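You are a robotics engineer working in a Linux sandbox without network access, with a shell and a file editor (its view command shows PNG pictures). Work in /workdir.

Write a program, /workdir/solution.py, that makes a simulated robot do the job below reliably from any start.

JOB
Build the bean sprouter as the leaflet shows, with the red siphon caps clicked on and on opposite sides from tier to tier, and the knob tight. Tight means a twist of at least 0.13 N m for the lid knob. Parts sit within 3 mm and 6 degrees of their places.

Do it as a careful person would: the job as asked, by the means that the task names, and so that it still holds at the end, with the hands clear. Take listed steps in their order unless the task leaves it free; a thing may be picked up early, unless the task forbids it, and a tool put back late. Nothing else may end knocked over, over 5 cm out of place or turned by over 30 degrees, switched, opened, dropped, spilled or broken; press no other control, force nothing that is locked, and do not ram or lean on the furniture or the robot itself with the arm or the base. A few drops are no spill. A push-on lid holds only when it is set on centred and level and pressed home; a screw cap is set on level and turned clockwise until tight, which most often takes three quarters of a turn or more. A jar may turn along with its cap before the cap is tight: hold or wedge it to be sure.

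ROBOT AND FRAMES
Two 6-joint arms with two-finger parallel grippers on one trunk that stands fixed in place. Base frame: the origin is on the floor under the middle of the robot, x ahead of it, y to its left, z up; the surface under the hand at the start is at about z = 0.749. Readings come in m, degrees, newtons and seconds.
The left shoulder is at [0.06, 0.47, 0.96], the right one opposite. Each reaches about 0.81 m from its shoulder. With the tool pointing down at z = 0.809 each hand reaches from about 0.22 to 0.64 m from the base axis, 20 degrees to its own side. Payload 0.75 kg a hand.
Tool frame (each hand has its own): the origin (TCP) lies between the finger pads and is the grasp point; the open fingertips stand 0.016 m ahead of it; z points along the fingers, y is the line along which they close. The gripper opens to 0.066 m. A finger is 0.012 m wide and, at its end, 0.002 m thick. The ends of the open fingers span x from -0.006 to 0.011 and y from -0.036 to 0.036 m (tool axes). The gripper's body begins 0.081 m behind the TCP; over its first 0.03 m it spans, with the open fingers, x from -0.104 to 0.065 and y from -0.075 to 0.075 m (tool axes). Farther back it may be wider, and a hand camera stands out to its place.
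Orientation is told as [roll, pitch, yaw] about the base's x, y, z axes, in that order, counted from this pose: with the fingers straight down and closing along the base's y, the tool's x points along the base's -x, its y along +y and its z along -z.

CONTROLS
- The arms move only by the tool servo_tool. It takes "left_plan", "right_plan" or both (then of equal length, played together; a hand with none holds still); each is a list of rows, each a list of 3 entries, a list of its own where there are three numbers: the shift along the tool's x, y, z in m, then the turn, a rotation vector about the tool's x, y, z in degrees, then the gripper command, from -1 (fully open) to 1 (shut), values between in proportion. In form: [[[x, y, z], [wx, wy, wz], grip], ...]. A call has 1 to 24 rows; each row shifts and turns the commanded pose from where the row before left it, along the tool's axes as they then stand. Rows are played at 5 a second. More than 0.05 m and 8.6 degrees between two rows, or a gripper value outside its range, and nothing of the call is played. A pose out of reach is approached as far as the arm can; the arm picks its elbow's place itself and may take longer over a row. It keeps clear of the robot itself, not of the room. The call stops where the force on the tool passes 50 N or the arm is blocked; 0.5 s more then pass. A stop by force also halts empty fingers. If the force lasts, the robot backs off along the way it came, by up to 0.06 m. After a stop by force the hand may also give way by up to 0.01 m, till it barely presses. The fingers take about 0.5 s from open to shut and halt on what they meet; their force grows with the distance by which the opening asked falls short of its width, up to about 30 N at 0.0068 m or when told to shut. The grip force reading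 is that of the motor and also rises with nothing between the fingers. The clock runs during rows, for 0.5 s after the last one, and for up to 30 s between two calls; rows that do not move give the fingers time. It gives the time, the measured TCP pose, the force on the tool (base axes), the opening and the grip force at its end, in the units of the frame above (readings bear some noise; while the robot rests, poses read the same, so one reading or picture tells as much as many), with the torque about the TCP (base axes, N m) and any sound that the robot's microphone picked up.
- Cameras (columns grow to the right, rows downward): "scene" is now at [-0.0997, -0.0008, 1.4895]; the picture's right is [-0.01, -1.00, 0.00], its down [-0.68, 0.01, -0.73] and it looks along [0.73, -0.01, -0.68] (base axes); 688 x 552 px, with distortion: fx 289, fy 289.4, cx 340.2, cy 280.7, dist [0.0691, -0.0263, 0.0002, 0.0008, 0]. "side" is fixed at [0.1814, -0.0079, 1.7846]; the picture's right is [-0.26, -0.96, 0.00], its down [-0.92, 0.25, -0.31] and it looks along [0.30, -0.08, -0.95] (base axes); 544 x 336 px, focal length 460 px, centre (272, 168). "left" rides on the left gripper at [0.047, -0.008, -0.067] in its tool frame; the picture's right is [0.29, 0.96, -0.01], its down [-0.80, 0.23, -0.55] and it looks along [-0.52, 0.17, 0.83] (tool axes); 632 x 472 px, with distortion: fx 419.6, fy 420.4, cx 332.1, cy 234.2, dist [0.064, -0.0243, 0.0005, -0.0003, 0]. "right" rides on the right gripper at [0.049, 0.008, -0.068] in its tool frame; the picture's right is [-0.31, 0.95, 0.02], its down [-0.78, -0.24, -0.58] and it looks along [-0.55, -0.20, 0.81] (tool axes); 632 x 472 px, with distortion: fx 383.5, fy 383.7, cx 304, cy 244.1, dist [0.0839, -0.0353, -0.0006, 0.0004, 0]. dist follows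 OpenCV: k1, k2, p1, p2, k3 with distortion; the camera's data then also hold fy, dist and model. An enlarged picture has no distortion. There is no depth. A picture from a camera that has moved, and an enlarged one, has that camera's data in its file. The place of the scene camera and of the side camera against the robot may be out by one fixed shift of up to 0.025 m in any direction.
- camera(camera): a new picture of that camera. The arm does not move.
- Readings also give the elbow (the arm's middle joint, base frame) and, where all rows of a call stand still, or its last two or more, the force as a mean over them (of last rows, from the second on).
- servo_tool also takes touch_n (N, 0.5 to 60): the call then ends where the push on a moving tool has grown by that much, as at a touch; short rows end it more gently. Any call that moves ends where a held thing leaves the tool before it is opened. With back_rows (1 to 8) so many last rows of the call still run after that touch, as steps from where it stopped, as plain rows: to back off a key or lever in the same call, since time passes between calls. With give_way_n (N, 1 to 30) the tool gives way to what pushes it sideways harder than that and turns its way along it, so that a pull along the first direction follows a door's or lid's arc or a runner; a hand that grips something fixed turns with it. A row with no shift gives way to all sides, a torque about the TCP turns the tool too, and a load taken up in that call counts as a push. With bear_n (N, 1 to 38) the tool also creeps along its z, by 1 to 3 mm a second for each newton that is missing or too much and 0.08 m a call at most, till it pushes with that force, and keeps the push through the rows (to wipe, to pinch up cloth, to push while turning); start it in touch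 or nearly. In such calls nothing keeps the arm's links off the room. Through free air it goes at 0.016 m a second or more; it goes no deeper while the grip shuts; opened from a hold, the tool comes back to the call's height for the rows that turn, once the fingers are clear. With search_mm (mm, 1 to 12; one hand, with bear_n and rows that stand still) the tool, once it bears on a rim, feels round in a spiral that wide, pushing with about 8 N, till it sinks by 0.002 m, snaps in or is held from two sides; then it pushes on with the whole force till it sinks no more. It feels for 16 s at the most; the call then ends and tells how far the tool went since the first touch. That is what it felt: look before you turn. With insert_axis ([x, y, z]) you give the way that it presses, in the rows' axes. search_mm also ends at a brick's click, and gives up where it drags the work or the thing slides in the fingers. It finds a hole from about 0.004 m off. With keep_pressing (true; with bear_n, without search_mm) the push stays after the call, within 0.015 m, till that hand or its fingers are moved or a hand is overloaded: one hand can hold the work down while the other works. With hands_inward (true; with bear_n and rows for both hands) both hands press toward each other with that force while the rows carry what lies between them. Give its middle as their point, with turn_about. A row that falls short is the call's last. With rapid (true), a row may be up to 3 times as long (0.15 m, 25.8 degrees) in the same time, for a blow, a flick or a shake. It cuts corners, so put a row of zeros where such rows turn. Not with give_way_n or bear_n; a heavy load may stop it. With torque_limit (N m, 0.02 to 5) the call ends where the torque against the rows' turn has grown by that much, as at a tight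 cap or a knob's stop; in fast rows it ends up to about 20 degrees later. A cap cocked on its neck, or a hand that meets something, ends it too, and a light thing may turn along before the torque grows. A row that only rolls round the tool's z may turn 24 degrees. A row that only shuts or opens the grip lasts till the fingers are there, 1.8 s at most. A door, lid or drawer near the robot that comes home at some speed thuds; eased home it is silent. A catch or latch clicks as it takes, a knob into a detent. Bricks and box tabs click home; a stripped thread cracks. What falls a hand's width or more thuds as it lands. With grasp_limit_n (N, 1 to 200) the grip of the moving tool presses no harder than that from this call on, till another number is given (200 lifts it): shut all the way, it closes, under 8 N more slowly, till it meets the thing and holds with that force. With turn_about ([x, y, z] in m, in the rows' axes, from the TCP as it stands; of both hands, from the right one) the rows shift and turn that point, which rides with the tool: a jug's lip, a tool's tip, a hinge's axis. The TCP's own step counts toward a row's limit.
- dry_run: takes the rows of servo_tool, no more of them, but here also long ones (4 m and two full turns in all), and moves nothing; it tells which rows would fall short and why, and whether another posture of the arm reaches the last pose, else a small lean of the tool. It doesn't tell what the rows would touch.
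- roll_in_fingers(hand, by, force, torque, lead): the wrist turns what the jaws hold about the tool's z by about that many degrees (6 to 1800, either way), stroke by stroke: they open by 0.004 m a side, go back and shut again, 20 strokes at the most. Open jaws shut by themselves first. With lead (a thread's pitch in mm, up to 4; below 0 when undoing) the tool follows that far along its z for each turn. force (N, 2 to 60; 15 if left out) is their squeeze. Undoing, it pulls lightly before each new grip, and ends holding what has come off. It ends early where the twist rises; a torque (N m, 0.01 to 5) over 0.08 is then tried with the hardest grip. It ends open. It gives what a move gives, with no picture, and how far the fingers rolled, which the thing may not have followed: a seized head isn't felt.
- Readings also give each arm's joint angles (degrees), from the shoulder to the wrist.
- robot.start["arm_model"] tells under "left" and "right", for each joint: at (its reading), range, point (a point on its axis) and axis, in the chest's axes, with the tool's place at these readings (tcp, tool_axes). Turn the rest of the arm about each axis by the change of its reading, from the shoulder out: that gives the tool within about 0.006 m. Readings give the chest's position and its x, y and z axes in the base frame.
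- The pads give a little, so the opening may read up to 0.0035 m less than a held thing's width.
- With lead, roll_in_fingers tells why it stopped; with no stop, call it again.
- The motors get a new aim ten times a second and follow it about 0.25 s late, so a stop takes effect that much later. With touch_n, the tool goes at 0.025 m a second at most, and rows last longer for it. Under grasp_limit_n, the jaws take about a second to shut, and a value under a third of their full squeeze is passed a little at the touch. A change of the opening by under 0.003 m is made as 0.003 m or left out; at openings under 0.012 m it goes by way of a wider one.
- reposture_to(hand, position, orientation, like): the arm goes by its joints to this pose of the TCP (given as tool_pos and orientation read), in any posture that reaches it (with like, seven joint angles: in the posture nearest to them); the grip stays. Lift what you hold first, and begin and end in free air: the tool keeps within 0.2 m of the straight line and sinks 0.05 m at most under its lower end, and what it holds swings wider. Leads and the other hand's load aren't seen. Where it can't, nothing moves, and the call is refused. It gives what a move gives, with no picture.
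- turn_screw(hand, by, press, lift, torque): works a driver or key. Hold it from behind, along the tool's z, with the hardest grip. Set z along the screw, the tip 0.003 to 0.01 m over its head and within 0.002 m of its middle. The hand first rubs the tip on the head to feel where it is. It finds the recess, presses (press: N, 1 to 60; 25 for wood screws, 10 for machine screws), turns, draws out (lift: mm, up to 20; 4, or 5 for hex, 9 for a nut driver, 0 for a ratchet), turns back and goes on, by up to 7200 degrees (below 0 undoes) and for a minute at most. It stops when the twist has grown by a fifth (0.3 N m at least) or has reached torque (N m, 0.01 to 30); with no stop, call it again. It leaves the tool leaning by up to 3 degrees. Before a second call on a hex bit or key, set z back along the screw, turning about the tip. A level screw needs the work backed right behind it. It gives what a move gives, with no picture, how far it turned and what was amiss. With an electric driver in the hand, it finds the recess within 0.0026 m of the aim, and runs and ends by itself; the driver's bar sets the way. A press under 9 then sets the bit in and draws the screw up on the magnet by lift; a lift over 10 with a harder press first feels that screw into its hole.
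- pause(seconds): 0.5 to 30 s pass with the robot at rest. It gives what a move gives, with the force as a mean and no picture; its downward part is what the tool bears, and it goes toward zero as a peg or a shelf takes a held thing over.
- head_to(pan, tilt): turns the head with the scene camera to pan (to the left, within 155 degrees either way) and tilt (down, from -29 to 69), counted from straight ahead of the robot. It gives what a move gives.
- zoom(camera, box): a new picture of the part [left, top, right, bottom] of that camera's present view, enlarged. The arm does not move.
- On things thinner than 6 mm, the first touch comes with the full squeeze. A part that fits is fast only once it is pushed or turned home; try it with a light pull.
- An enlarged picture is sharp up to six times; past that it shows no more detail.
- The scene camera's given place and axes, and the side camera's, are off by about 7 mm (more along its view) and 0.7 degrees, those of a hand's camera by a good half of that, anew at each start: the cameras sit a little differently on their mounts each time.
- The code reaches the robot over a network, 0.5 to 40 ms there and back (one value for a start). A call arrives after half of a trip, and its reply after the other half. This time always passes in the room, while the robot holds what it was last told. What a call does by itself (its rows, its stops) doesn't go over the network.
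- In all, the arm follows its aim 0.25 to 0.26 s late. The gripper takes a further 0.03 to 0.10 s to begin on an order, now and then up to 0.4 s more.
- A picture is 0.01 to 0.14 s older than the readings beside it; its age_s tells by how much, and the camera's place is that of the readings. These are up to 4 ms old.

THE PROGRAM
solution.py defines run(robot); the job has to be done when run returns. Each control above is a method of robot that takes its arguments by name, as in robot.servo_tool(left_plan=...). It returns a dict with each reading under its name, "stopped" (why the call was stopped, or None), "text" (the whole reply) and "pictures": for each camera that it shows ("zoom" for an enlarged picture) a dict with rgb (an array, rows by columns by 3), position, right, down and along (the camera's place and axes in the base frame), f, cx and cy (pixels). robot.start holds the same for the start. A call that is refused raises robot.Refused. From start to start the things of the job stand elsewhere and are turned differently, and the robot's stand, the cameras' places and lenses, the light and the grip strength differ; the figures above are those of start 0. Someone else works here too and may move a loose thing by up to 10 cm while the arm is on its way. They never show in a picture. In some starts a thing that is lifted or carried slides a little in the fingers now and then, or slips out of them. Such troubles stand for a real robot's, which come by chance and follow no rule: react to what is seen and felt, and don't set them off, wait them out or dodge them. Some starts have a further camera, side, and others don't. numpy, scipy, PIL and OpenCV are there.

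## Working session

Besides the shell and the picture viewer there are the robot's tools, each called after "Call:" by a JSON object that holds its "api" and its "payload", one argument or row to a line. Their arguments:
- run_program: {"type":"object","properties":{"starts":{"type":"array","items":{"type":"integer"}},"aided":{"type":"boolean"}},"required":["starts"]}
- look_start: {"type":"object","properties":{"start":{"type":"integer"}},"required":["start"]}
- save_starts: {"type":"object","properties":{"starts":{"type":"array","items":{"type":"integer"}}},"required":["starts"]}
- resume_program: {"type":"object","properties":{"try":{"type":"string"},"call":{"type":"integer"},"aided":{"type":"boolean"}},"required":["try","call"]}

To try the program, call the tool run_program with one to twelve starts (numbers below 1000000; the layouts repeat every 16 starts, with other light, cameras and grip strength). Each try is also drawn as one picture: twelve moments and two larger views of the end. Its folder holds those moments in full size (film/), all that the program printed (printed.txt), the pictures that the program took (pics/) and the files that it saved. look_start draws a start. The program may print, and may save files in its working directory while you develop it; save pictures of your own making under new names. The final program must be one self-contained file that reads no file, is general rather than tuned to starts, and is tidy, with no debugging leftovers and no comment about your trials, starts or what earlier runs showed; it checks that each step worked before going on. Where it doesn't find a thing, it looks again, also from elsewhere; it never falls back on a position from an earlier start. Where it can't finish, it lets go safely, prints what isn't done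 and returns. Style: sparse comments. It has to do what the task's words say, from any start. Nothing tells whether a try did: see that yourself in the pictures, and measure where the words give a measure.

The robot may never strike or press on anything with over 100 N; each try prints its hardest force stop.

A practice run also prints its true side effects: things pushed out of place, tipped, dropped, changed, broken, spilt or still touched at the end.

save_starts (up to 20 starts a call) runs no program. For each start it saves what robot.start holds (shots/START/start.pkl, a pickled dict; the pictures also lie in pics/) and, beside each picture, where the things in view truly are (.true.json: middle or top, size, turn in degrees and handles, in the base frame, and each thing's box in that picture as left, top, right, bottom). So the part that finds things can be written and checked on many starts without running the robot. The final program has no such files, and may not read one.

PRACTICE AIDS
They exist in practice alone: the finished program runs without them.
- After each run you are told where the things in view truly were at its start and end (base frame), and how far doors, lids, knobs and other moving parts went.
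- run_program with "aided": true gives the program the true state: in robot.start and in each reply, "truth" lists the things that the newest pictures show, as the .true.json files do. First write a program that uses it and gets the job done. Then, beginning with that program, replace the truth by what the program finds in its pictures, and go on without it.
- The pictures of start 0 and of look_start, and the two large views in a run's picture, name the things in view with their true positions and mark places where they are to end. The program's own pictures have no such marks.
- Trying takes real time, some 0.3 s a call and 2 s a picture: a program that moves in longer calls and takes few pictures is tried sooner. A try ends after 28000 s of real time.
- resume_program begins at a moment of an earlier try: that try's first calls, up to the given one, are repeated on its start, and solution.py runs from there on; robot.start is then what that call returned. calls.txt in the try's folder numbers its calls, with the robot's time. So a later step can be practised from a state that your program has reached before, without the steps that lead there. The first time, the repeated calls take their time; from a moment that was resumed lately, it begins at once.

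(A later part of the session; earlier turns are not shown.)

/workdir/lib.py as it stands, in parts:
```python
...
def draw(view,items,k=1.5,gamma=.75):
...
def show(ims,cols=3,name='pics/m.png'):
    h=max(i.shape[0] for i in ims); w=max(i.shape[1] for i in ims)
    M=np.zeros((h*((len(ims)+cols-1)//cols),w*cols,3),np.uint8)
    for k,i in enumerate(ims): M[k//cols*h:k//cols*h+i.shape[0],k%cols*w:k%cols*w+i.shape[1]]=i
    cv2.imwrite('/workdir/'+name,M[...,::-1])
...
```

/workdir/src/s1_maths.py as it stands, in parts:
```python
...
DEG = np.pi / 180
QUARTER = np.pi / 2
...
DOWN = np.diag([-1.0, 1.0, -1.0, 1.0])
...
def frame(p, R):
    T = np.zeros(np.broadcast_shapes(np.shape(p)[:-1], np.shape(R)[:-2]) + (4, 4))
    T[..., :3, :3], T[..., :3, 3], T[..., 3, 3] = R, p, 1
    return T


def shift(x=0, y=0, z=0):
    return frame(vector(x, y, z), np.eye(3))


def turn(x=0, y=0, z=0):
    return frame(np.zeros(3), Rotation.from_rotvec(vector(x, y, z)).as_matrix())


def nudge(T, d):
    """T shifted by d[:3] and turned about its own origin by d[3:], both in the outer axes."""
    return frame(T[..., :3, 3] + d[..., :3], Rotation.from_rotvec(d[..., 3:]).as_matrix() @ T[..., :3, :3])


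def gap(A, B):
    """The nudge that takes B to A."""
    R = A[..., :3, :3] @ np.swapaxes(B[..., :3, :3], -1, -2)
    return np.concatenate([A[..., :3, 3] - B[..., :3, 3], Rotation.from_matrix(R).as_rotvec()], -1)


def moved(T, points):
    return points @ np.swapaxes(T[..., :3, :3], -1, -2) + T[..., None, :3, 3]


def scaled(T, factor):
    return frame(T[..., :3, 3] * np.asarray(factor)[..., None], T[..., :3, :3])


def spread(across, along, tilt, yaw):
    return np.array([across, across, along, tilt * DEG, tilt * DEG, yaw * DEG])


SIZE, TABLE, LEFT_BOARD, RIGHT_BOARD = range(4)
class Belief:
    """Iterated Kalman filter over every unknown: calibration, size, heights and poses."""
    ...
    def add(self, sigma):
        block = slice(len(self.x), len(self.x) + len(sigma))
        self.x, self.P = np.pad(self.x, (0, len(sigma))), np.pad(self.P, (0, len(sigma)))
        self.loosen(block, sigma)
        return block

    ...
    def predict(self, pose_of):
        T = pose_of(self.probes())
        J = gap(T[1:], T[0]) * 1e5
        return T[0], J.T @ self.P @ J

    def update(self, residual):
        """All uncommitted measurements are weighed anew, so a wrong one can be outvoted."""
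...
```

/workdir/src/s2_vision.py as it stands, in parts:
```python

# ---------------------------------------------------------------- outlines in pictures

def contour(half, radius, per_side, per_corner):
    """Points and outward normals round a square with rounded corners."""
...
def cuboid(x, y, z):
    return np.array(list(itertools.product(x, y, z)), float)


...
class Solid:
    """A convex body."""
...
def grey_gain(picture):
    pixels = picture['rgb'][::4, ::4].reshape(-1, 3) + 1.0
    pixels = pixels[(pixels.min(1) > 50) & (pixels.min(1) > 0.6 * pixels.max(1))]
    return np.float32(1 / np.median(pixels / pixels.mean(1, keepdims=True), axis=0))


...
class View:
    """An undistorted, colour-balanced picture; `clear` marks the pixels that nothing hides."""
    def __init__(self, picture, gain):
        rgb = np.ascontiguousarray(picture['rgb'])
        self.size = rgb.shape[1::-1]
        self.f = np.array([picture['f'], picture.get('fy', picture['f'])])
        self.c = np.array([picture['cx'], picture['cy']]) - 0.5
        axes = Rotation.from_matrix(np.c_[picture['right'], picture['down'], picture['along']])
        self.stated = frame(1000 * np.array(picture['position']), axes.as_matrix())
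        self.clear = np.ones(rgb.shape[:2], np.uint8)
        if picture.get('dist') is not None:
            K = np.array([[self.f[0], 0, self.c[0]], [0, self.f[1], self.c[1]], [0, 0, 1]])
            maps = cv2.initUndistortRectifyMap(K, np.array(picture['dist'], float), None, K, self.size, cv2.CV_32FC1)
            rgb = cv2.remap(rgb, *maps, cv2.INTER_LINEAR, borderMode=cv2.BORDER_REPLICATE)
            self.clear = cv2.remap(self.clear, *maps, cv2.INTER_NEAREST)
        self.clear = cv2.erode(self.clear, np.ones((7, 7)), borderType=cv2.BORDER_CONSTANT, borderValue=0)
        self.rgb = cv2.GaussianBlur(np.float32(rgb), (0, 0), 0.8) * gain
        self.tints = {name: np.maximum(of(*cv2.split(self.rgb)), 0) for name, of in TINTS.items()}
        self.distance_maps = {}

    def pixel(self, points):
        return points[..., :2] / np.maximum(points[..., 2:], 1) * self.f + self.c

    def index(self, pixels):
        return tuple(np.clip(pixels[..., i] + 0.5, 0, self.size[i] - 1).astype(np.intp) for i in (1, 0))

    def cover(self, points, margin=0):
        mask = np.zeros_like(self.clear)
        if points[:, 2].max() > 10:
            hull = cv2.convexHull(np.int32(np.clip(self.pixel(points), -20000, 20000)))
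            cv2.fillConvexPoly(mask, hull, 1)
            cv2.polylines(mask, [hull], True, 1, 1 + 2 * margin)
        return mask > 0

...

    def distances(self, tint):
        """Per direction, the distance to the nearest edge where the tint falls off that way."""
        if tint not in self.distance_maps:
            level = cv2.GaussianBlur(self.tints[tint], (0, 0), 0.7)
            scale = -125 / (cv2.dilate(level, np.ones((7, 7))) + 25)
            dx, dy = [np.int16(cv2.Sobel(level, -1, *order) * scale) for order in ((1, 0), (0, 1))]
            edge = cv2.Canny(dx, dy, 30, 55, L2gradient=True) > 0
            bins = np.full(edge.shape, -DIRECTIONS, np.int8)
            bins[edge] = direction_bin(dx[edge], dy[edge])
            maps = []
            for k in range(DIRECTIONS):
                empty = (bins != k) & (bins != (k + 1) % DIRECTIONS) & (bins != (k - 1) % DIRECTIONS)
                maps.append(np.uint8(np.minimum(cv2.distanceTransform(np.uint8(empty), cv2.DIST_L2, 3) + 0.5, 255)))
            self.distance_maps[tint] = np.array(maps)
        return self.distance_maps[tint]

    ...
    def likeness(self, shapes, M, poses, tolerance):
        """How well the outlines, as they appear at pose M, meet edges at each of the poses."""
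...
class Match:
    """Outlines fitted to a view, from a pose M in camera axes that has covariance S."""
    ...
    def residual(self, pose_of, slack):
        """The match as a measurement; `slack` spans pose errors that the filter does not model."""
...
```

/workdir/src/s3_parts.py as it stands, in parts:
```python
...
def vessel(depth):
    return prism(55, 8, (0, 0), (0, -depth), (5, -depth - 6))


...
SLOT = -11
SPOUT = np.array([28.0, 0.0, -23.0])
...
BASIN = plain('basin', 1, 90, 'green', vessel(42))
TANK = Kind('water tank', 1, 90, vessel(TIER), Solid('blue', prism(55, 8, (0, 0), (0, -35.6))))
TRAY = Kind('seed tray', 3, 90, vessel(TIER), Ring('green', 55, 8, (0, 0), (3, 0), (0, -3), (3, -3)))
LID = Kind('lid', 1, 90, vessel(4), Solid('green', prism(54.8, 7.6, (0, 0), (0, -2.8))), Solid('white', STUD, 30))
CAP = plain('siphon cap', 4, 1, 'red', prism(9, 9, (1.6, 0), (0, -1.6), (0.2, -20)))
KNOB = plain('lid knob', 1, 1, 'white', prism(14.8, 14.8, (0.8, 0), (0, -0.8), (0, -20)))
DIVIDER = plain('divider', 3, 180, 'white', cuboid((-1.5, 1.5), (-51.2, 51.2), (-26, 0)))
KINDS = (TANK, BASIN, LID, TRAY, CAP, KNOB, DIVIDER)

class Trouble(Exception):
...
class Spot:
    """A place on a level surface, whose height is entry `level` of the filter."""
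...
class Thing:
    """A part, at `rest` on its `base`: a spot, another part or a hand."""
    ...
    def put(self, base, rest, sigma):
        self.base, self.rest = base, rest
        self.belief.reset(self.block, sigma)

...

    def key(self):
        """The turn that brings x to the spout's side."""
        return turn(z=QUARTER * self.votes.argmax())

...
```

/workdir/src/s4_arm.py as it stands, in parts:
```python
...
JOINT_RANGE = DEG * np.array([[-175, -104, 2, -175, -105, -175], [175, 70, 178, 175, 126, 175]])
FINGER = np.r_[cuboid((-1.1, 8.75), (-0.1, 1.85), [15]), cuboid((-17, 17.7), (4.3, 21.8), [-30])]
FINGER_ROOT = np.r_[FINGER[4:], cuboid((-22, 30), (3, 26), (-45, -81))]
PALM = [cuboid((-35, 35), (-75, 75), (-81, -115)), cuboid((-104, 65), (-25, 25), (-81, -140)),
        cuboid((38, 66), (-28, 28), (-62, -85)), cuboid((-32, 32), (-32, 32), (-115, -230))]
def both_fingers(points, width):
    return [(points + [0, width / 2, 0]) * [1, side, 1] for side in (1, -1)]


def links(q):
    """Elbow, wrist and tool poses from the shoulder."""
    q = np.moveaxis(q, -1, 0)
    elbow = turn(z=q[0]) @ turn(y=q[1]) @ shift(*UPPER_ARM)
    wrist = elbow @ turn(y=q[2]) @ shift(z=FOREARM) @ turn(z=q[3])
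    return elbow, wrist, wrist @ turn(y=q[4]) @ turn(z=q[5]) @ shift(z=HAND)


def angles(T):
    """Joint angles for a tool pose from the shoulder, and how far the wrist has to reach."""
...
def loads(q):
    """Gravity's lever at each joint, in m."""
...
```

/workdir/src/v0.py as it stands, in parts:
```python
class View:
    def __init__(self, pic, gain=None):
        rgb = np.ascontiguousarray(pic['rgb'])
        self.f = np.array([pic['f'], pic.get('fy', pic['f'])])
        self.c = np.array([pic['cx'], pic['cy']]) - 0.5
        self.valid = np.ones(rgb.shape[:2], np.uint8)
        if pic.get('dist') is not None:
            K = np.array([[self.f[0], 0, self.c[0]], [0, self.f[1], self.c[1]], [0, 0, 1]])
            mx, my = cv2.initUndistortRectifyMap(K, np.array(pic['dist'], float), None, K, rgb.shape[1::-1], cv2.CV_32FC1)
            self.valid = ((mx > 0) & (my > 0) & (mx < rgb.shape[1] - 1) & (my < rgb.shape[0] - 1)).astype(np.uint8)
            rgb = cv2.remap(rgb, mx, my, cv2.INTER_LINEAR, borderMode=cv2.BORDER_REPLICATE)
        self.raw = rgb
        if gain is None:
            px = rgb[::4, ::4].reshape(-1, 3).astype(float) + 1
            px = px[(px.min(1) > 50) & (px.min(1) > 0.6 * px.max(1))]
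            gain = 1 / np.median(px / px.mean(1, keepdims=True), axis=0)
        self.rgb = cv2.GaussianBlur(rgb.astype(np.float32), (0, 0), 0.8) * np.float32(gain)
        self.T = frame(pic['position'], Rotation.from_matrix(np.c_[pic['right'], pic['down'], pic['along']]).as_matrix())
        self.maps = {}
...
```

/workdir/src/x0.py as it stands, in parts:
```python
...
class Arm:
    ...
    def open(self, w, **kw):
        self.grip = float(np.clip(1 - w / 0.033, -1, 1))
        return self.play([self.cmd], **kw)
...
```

View /workdir/pics/m.png

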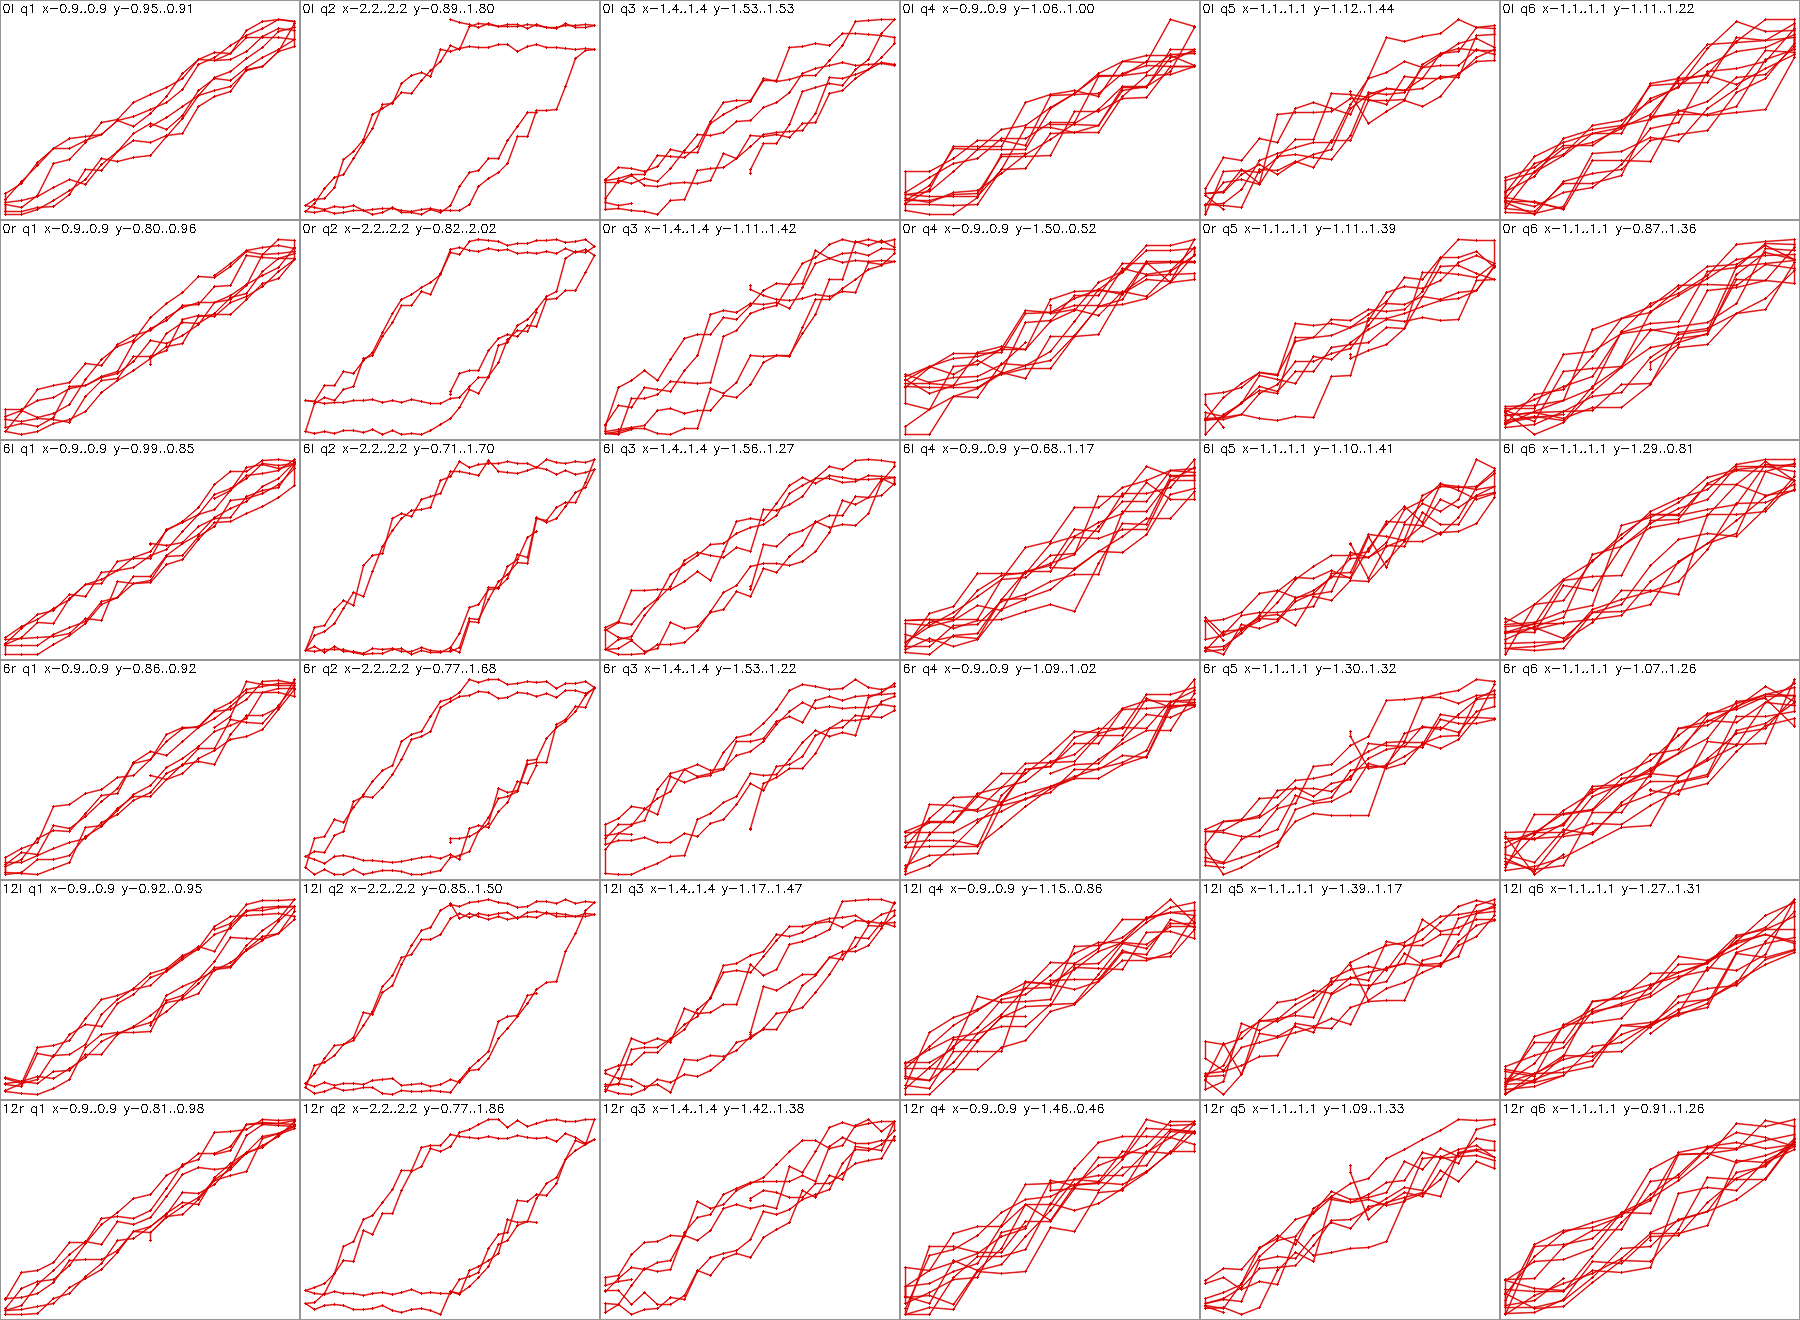

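```bash
cd /workdir
python3 - <<'E'
s=open('/workdir/src/s3_parts.py').read()
s=s.replace("(0, -depth), (5, -depth - 6))","(0, -depth), (3.8, -depth - 6))")
open('/workdir/src/s3_parts.py','w').write(s)
s=open('/workdir/src/s2_vision.py').read()
a=s.index("    def cover("); b=s.index("    def distances(")
s=s[:a]+'''    def paint(self, mask, points, value, margin=0):
        if points[:, 2].max() > 10:
            hull = cv2.convexHull(np.int32(np.clip(self.pixel(points) + 0.5, -20000, 20000)))
            cv2.fillConvexPoly(mask, hull, value)
            cv2.polylines(mask, [hull], True, value, 1 + 2 * margin)
        return mask

    def hide(self, bodies):
        self.clear = self.valid.copy()
        for points in bodies:
            self.paint(self.clear, points, 0, 3)

    def sample(self, tint, pixels):
        return cv2.remap(self.tints[tint], np.float32(pixels), None, cv2.INTER_LINEAR, borderMode=cv2.BORDER_REPLICATE)

'''+s[b:]
s=s.replace("self.clear = np.ones(rgb.shape[:2], np.uint8)","valid = np.ones(rgb.shape[:2], np.uint8)").replace("self.clear = cv2.remap(self.clear,","valid = cv2.remap(valid,").replace("self.clear = cv2.erode(self.clear,","self.clear = self.valid = cv2.erode(valid,")
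s+='''

def mosaic(tiles):
    """One picture from enlarged pictures that lie side by side."""
    f = tiles[0]['f']
    spans = np.array([[np.array([0, 0]) - (t['cx'], t['cy']), np.array(t['rgb'].shape[1::-1]) - (t['cx'], t['cy'])]
                      for t in tiles]) * np.array([f / t['f'] for t in tiles])[:, None, None]
    corner = np.array([spans[:, 0, 0].min(), spans[:, 0, 1].max()])
    width, height = np.int32([spans[:, 1, 0].max(), spans[:, 1, 1].min()] - corner)
    rgb = np.zeros((height, width, 3), np.uint8)
    for tile, span in zip(tiles, spans):
        k = f / tile['f']
        warp = np.c_[k * np.eye(2), span[0] - corner + (k - 1) / 2]
        cv2.warpAffine(np.ascontiguousarray(tile['rgb']), warp, (width, height), rgb, borderMode=cv2.BORDER_TRANSPARENT)
    return dict(tiles[0], rgb=rgb, cx=-corner[0], cy=-corner[1])
'''
open('/workdir/src/s2_vision.py','w').write(s)
E
cat >> src/s4_arm.py <<'E'


def pace(cost):
    """Fractional path indices of rows that speed up and slow down gently."""
    run = np.r_[0, np.cumsum(cost + 1e-9)]
    for n in itertools.count(1):
        speed = np.minimum(np.minimum(np.arange(1, n + 1) / 3, np.arange(n, 0, -1) / 4), 1)
        if speed.sum() >= run[-1]:
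            return np.interp(np.cumsum(speed) / speed.sum() * run[-1], run, np.arange(len(run)))


class Arm:
    """One arm. `q` is what the motors read, `aim` what they are told, `pose` where the tool truly is."""

    FRICTION = DEG * np.array([0.1, 1.0, 0.28, 0.08, 0.05, 0.15])
    TAKE_UP = np.array([0.7, 5, 1.5, 0.5, 0.5, 0.7])
    DROOP = DEG * np.array([0, 0.6, 0, 0, 0, 0])
    STIFFNESS = 1000 * np.array([43, 265, 227, 78, 37, 10.4])

    def __init__(self, robot, belief, name):
        self.robot, self.belief, self.name = robot, belief, name
        self.side = 1 if name == 'left' else -1
        self.shoulder = shift(60, 470 * self.side, 960)
        self.offset = belief.add(DEG * np.array([1.5, 1.5, 1.5, 2.5, 2.5, 2.5]))
        self.sag = belief.add(DEG * np.array([0.01, 3, 2, 6, 5, 0.01]))
        self.tip = belief.add(spread(0.7, 0.7, 0.2, 0.2))
        self.mount = belief.add(spread(3.2, 3.5, 0.3, 0.3))
        self.read(robot.start)
        self.bracket = inv(self.stated) @ View(robot.start['pictures'][name], 1).stated
        self.aim, self.lead = self.q.copy(), np.zeros(6)
        self.opening, self.held = self.width, None

    def read(self, reply):
        def reading(key):
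            return np.array(reply[f'{self.name}_{key}'])
        R = Rotation.from_euler('xyz', reading('orientation'), degrees=True).as_matrix()
        self.stated = frame(1000 * reading('tool_pos'), R) @ DOWN
        self.q = angles(inv(self.shoulder) @ self.stated)[0]
        self.push, self.twist, self.width = reading('force')[2], reading('torque')[2], 1000 * reading('gripper_width')
        self.reply = reply

    def pose(self, x=None, q=None):
        x, q = self.belief.x if x is None else x, self.q if q is None else q
        tool = links(q + x[..., self.offset] + x[..., self.sag] * loads(q))[2]
        return self.shoulder @ tool @ nudge(np.eye(4), x[..., self.tip])

    def lens(self, x):
        return nudge(self.bracket, x[..., self.mount])

    def bodies(self):
        return both_fingers(FINGER, self.width) + both_fingers(FINGER_ROOT, self.width) + PALM

    def solve(self, T):
        """Motor angles for a true tool pose, and the room left to the nearest limit of the arm."""
        x = self.belief.x
        true, reach = angles(inv(self.shoulder) @ T @ inv(nudge(np.eye(4), x[self.tip])))
        q = true
        for _ in range(3):
            q = true - x[self.offset] - x[self.sag] * loads(q)
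        room = np.minimum(q - JOINT_RANGE[0], JOINT_RANGE[1] - q).min(-1) / DEG
        return np.clip(q, *JOINT_RANGE), np.minimum(2 * room, np.minimum(597 - reach, reach - 150))

    def play(self, aims, speed=40, **options):
        """Sends the motors' aim along a path of joint angles, at up to `speed` mm a row."""
        aims = np.vstack([self.aim, aims])
        poses = links(aims)[2]
        steps = gap(poses[1:], poses[:-1])
        at = pace(np.maximum(norm(steps[:, :3], axis=1) / speed, norm(steps[:, 3:], axis=1) / (8 * DEG)))
        aims = np.array([np.interp(at, np.arange(len(aims)), joint) for joint in aims.T]).T
        for part in np.array_split(aims, -(-len(aims) // 24)):
            poses = links(np.vstack([self.aim, part]))[2]
            grip = float(np.clip(1 - self.opening / 33, -1, 1))
            rows = [[(d[:3] / 1000).tolist(), (d[3:] / DEG).tolist(), grip]
                    for d in gap(inv(poses[:-1]) @ poses[1:], np.eye(4))]
            self.read(self.robot.servo_tool(**{f'{self.name}_plan': rows}, **options))
            self.aim = part[-1]
            if self.reply['stopped']:
                self.aim, self.lead = self.q.copy(), np.zeros(6)
                raise Trouble(f"the {self.name} arm was stopped: {self.reply['stopped']}")

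    def leads(self, steps):
        """How far the aim has to run ahead of each joint to overcome its friction."""
        leads = []
        for step in steps:
            self.lead = np.clip(self.lead + self.TAKE_UP * step, -self.FRICTION, self.FRICTION)
            leads.append(self.lead)
        return np.array(leads)

    def follow(self, path, speed, afresh=False):
        bias = self.aim - self.q - self.lead
        if afresh:
            bias = np.linspace(bias, -self.DROOP, len(path))
        self.play(path + bias + self.leads(np.diff(np.vstack([self.q, path]), axis=0)), speed)

    def line(self, A, B):
        return self.solve(nudge(A, np.linspace(0, 1, 41)[1:, None] * gap(B, A)))[0]

    def move(self, T, speed=15):
        self.follow(self.line(self.pose(), T), speed)

    def travel(self, T, height):
        """To T by way of the given height."""
        A = self.pose()
        up, down = [shift(z=max(height - end[2, 3], 0)) @ end for end in (A, T)]
        up, down = self.line(A, up), self.line(down, T)
        self.follow(np.r_[up, np.linspace(up[-1], down[0], 40), down], 42, afresh=True)

    def settle(self, T, tolerance, tries=6):
        """Corrects all but the height, until the tool is in line with T."""
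        for _ in range(tries):
            error = gap(self.pose(), T)
            if norm(error[:2]) < tolerance and norm(error[3:] * [30, 30, 60]) < tolerance:
                break
            self.follow([self.q + 0.8 * (self.solve(shift(z=error[2]) @ T)[0] - self.q)], 40)

    def give(self, force):
        """The change of aim that makes the tool push straight down with that force."""
        heights = links(self.q + 1e-5 * np.eye(7, 6, -1))[2][:, 2, 3]
        return force * (heights[0] - heights[1:]) * 1e5 / self.STIFFNESS

    def grip(self, opening, **options):
        self.opening = opening
        self.play([self.aim], **options)
E
cat > src/s5_world.py <<'E'


# ---------------------------------------------------------------- finding and following the parts

class World:
    def __init__(self, robot):
        self.robot, self.belief = robot, Belief()
        self.gains = {name: grey_gain(picture) for name, picture in robot.start['pictures'].items()}
        self.head = self.belief.add(spread(11, 11, 0.6, 0.6))
        self.arms = [Arm(robot, self.belief, name) for name in ('left', 'right')]
        self.things, self.overview = [], None

    @property
    def size(self):
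        return self.belief.x[SIZE]

    def all(self, kind):
        return [thing for thing in self.things if thing.kind is kind]

    def hand_view(self, arm):
        view = View(self.robot.camera(camera=arm.name)['pictures'][arm.name], self.gains[arm.name])
        view.arm, view.pose = arm, lambda x, q=arm.q: arm.pose(x, q) @ arm.lens(x)
        return view

    def scene_view(self, points, focal):
        """The head camera's view, enlarged to this focal length round each of the points."""
        if self.overview is None:
            self.robot.head_to(pan=0, tilt=52)
            self.overview = View(self.robot.camera(camera='scene')['pictures']['scene'], 1)
        whole, tiles = self.overview, []
        half = np.array(whole.size) * whole.f / focal / 2
        for middle in whole.pixel(moved(inv(nudge(whole.stated, self.belief.x[self.head])), np.array(points, float))):
            middle = np.clip(middle, half, whole.size - half)
            box = np.r_[middle - half, middle + half].round().astype(int).tolist()
            tiles.append(self.robot.zoom(camera='scene', box=box)['pictures']['zoom'])
        view = View(mosaic(tiles) if len(tiles) > 1 else tiles[0], self.gains['scene'])
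        view.arm, view.pose = None, lambda x: nudge(view.stated, x[..., self.head])
        return view

    def table_view(self):
        return self.scene_view([(430, y, 780) for y in (400, -20, -440)], 1170)

    def blank(self, view, thing=None):
        """Blanks out the hands, and what stands in front of the thing."""
        eye = view.pose(self.belief.x)
        bodies = [moved(arm.pose(), body) for arm in self.arms for body in arm.bodies()[:4 if arm is view.arm else None]]
        if thing is not None:
            away = norm(thing.hull().mean(0) - eye[:3, 3])
            for other in self.things:
                hull = other.hull()
                if other.kind is not TRAY and other.base is not thing and not thing.rests_on(other):
                    bodies += [hull] if norm(hull.mean(0) - eye[:3, 3]) < away else []
        view.hide([moved(inv(eye), body) for body in bodies])

    def in_view(self, view, thing):
        return lambda x: scaled(inv(view.pose(x)) @ thing.pose(x), 1 / x[..., SIZE])

    def match(self, view, thing, tries=3):
        self.blank(view, thing)
        expected, best = self.belief.predict(self.in_view(view, thing)), None
        for seed in range(tries):
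            match = Match(view, thing.kind.shapes, *expected, seed)
            if best is None or match.quality > best.quality:
                best = match
            if best.quality > 0.85:
                break
        return best

    def accept(self, view, thing, match):
        through_arm = (view.arm is not None) != (thing.base in self.arms)
        pivot = shift(z=85) if view.arm else match.pose
        sigma = spread(0.35, 0.35, 0.15, 0.15) if through_arm else spread(0.12, 0.12, 0.08, 0.08)
        slack = gap(nudge(pivot, np.diag(sigma)) @ inv(pivot) @ match.pose, match.pose).T
        self.belief.update(match.residual(self.in_view(view, thing), slack))
        if thing.kind in (TRAY, TANK):
            thing.votes += self.spout_votes(view, thing.kind, match.pose)

    def see(self, view, thing, shown=0.25, quality=0.6):
        match = self.match(view, thing)
        found = match.shown >= shown and match.quality >= quality and match.surprise < 7
        if found:
            self.accept(view, thing, match)
        return found

    def spout_votes(self, view, kind, M):
        """For each quarter turn, how much the picture shows a spout, and a tray's ribs, where they would be."""
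        def level(tint, points):
            pixels = view.pixel(moved(M @ turn(z=QUARTER * np.arange(4)), points))
            return view.sample(tint, pixels), view.clear[view.index(pixels)].all(1)
        circle = contour(1, 1, 0, 3)[0]
        (top, _), (around, clear) = level('white', SPOUT + 2 * circle), level('white', SPOUT + 6.5 * circle)
        votes = clear * np.clip(8 * (np.median(top, 1) / (np.median(around, 1) + 1) - 1), -0.3, 1)
        if kind is TRAY:
            for side in (1, -1):
                ribs, clear = level('green', cuboid((SLOT - 3.4, SLOT + 3.4), (47.5 * side, 50 * side), (-15, -21, -27)))
                votes += clear * np.clip(np.median(ribs, 1) / 12, 0, 1)
        return votes

    def see_fingers(self, view):
        """The fingers' outline tells how the camera sits on its bracket."""
        def pose_of(x):
            return inv(view.arm.lens(x))
        view.hide([])
        shapes = [Solid('black', finger) for finger in both_fingers(FINGER, view.arm.width)]
        match = max((Match(view, shapes, *self.belief.predict(pose_of), seed) for seed in range(3)),
                    key=lambda match: match.quality)
        if match.quality > 0.5:
            self.belief.update(match.residual(pose_of, np.diag(spread(0.15, 0.3, 0.1, 0.1))))

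    def stand(self, thing, x, y, yaw, sigma):
        level = TABLE if thing.kind is BASIN else LEFT_BOARD if y > self.all(BASIN)[0].pose()[1, 3] else RIGHT_BOARD
        thing.put(Spot(level, x, y), shift(z=thing.kind.height) @ turn(z=yaw), sigma)

    def candidates(self, view, kind, level, tolerance):
        """Places on a level, as (x, y, yaw), where the outline of a kind meets edges; the best first."""
        eye = inv(view.pose(self.belief.x))
        step = tolerance * (1 if kind.big else 0.8)
        offsets = cuboid(np.arange(-40, 40, step), np.arange(-40, 40, step), [0])
        shifts = frame(offsets @ eye[:3, :3].T / self.size, np.eye(3))
        found = []
        for cell in cuboid(range(220, 720, 80), range(-640, 641, 80), [level + kind.height * self.size]):
            spots = moved(eye, cell + offsets)
            rows, columns = view.index(view.pixel(spots))
            tint = kind.shapes[0].tint
            promising = view.dark[rows, columns] if tint == 'white' else view.tints[tint][rows, columns] > 12
            if not (view.clear[rows, columns] & (promising | (kind is TRAY))).any():
                continue
            for yaw in np.arange(0, kind.period, tolerance / 45):
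                M = scaled(eye @ shift(*cell) @ turn(z=yaw), 1 / self.size)
                score = view.likeness(kind.shapes, M, shifts @ M, 0.7 * tolerance * view.f[0] / max(M[2, 3], 50))
                found += [(score[i], *(cell + offsets[i])[:2], yaw) for i in np.argsort(-score)[:3 if kind.big else 30]]
        chosen = []
        for score, *place in sorted(found, reverse=True):
            if score < 0.4 or len(chosen) > 3 * kind.count + 4:
                break
            if all(norm(np.subtract(place, other)[:2]) > (20 if kind.half.max() > 50 else 10) for other in chosen):
                chosen.append(place)
        return chosen

    def looks_right(self, view, kind, M):
        """Whether the inside of a fitted outline has the colour of the kind."""
        if kind is TRAY:
            return True
        shape, mask = kind.shapes[0], np.zeros_like(view.clear)
        for value, margin in ((1, 7), (0, 2), (2, 0)):
            view.paint(mask, moved(M, shape.points), value, margin)
        around, inside = [(mask == value) & (view.clear > 0) for value in (1, 2)]
        if not (inside.any() and around.any()):
            return False
        tint, grey = view.tints[shape.tint], view.rgb.max(2)
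        if shape.tint == 'white':
            return np.median(tint[inside]) > 1.15 * np.median(grey[around])
        return np.mean(tint[inside] > 0.15 * grey[inside]) > 0.75

    def crowded(self, thing):
        middle = thing.pose()[None, :3, 3]
        return any((np.abs(moved(inv(other.pose()), middle)[0, :2]) < other.kind.half + 0.5 * thing.kind.half.min()).all()
                   for other in self.things if other is not thing and other.base not in self.arms)

    def spot(self, view, thing, places, doubt):
        """Stands the thing at the best of the places that no other part takes."""
        best = []
        for place in places:
            self.stand(thing, *place, doubt)
            if not self.crowded(thing):
                match = self.match(view, thing, 2)
                if match.shown > 0.5 and match.quality > 0.6 and self.looks_right(view, thing.kind, match.pose):
                    best.append((match.quality * match.shown ** 0.3, place, match))
        if best:
            _, place, match = max(best, key=lambda entry: entry[0])
            self.stand(thing, *place, doubt)
            thing.votes = np.zeros(4)
            self.blank(view, thing)
            self.accept(view, thing, match)
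        return bool(best)

    def survey(self, view):
        """Adds the parts that the view shows and that were not known yet."""
        for kind in KINDS:
            if len(self.all(kind)) < kind.count and (kind is BASIN or self.things):
                self.blank(view)
                places = self.candidates(view, kind, self.belief.x[TABLE if kind is BASIN else RIGHT_BOARD],
                                         5 if kind is BASIN else 4 if kind.big else 3)
                while len(self.all(kind)) < kind.count:
                    thing = Thing(self.belief, kind)
                    if not self.spot(view, thing, places, spread(4, 0.3, 0.15, 3)):
                        break
                    self.things.append(thing)
        return [kind.name for kind in KINDS if len(self.all(kind)) < kind.count]
E
python3 - <<'E'
s=open('/workdir/src/s3_parts.py').read()
s=s.replace("KINDS = (TANK, BASIN,","KINDS = (BASIN, TANK,").replace('''    def key(self):''','''    def rests_on(self, other):
        return self is other or isinstance(self.base, Thing) and self.base.rests_on(other)

    def key(self):''')
open('/workdir/src/s3_parts.py','w').write(s)
s=open('/workdir/src/s2_vision.py').read()
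s=s.replace('''        self.distance_maps = {}
''','''        self.dark = self.tints['white'] < 0.55 * np.percentile(self.tints['white'][::4, ::4], 85)
        self.distance_maps = {}
''')
open('/workdir/src/s2_vision.py','w').write(s)
E
cat >> lib.py <<'E'
NAMES={'sprouter basin':BASIN,'seed tray':TRAY,'seed divider':DIVIDER,'water tank':TANK,'sprouter lid':LID,'siphon cap':CAP,'lid knob':KNOB}
class Replay:
    def __init__(s,st):
        s.L=pickle.load(open(f'/workdir/runs/009_start{st}/log.pkl','rb')); s.start=pickle.load(open(f'/workdir/shots/{st%16}/start.pkl','rb')); s.start['pictures']['scene']=s.L[0]['pic']; s.i=0
        s.truth=list({(t['name'],tuple(t['centre'])):t for l in s.L for t in l['truth']}.values())
    def head_to(s,**k): pass
    def camera(s,camera): return {'pictures':{'scene':s.L[0]['pic']}}
    def zoom(s,**k): s.i+=1; return {'pictures':{'zoom':s.L[s.i]['pic']}}
E
cat > t1.py <<'E'
exec(open('lib.py').read())
ims=[]
for st in [int(a) for a in sys.argv[1:]] or (17,18,19,20,21,23,24,25,26,27,29,31):
    r=Replay(st); w=World(r); t0=time.process_time(); v=w.table_view(); miss=w.survey(v); dt=time.process_time()-t0
    A=np.array([t.pose()[:2,3] for t in w.things]); A1=np.c_[A,np.ones(len(A))]; P=A+[1e3*np.array(t['centre'][:2]) for t in r.truth if 'basin' in t['name']][0]-A[0]
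    for _ in range(3):
        tr=[min((t for t in r.truth if NAMES.get(t['name']) is th.kind),key=lambda t:norm(1e3*np.array(t['centre'][:2])-p)) for th,p in zip(w.things,P)]
        B=1e3*np.array([t['centre'][:2] for t in tr]); P=A1@np.linalg.lstsq(A1,B,rcond=None)[0]
    ye=[]
    for th,t in zip(w.things,tr):
        T=th.pose()@th.key(); per=360 if th.kind in(TRAY,TANK) else th.kind.period/DEG
        ye.append(abs((np.arctan2(T[1,0],T[0,0])/DEG-t['yaw']+per/2)%per-per/2))
    print(st,f'{dt:.0f}s',miss,'s',w.size.round(3),tr[0]['size'][0]/.11//.001/1e3,'pos',norm(P-B,axis=1).max().round(1),'yaw',np.max(ye).round(1),np.array([w.match(v,t).quality for t in w.things]),np.array([np.diff(np.sort(t.votes))[-1] for t in w.things if t.kind in(TRAY,TANK)]))
    w.blank(v); ims.append(draw(v,[(t.kind.shapes,w.in_view(v,t)(w.belief.x)) for t in w.things],1))
show(ims[:3],1)
E
export OMP_NUM_THREADS=1 OPENBLAS_NUM_THREADS=1; time python3 t1.py
```

```text
17 16s ['water tank'] s 0.956 0.936 pos 0.6 yaw 0.7 [1.   0.99 1.   1.   1.   1.   1.   1.   1.   0.92 0.97 0.96 0.95] [1.66 1.89 2.5 ]
18 17s [] s 1.0 1.009 pos 0.9 yaw 0.7 [0.95 1.   1.   1.   1.   1.   1.   1.   1.   1.   0.96 0.96 0.94 0.91] [0.86 1.91 1.07 1.88]
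19 16s [] s 0.952 0.954 pos 1.0 yaw 1.0 [0.98 1.   1.   1.   1.   0.99 1.   1.   1.   1.   1.   0.98 0.93 0.89] [0.93 2.08 1.2  1.92]
20 18s [] s 1.065 1.054 pos 1.0 yaw 90.2 [1.   0.77 0.98 1.   1.   1.   1.   1.   1.   1.   1.   0.97 0.96 0.95] [0.06 1.17 0.89 2.39]
21 18s ['lid knob', 'divider'] s 1.067 1.063 pos 1.6 yaw 0.9 [1.   1.   0.98 1.   1.   1.   1.   1.   1.   1.   0.93 0.91] [0.91 1.05 2.56 0.  ]
23 17s ['seed tray'] s 0.944 0.945 pos 0.8 yaw 0.8 [0.83 1.   1.   0.99 1.   1.   1.   1.   1.   1.   0.99 0.93 0.94] [1.04 2.   1.14]
24 17s ['water tank', 'lid', 'seed tray', 'siphon cap', 'lid knob'] s 0.841 1.036 pos 111.4 yaw 79.5 [0.65 0.84 0.83 0.77] []
25 18s ['seed tray'] s 0.99 0.963 pos 1.1 yaw 0.5 [1.   1.   1.   1.   1.   1.   1.   1.   1.   1.   0.96 0.91 0.89] [1.23 2.9  2.62]
26 17s [] s 0.981 0.945 pos 2.7 yaw 1.0 [1.   1.   1.   1.   1.   1.   1.   1.   1.   1.   1.   0.98 0.94 0.92] [0.98 1.08 2.3  1.29]
27 16s [] s 1.007 1.009 pos 0.8 yaw 1.1 [1.   0.93 1.   1.   0.99 1.   1.   1.   1.   1.   0.99 0.98 0.96 0.95] [1.14 0.09 1.99 2.2 ]
29 17s [] s 0.973 0.954 pos 0.7 yaw 0.4 [1.   1.   1.   1.   1.   1.   1.   1.   1.   1.   0.94 0.94 0.93 0.92] [0.98 1.42 1.75 0.73]
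31 17s [] s 0.96 0.927 pos 0.7 yaw 0.8 [0.98 0.82 1.   1.   1.   1.   1.   1.   1.   1.   0.98 0.97 0.96 0.93] [1.   1.52 0.61 2.58]
real	3m28.296s
user	3m27.754s
sys	0m0.624s
```

```bash
cd /workdir && export OMP_NUM_THREADS=1 OPENBLAS_NUM_THREADS=1; python3 - <<'E'
exec(open('lib.py').read())
ims=[]
for st in(20,21,23,24,25,27):
    r=Replay(st); w=World(r); v=w.table_view(); ims.append(draw(v,[],.5))
show(ims,2)
E
```

```text
(no output)
```

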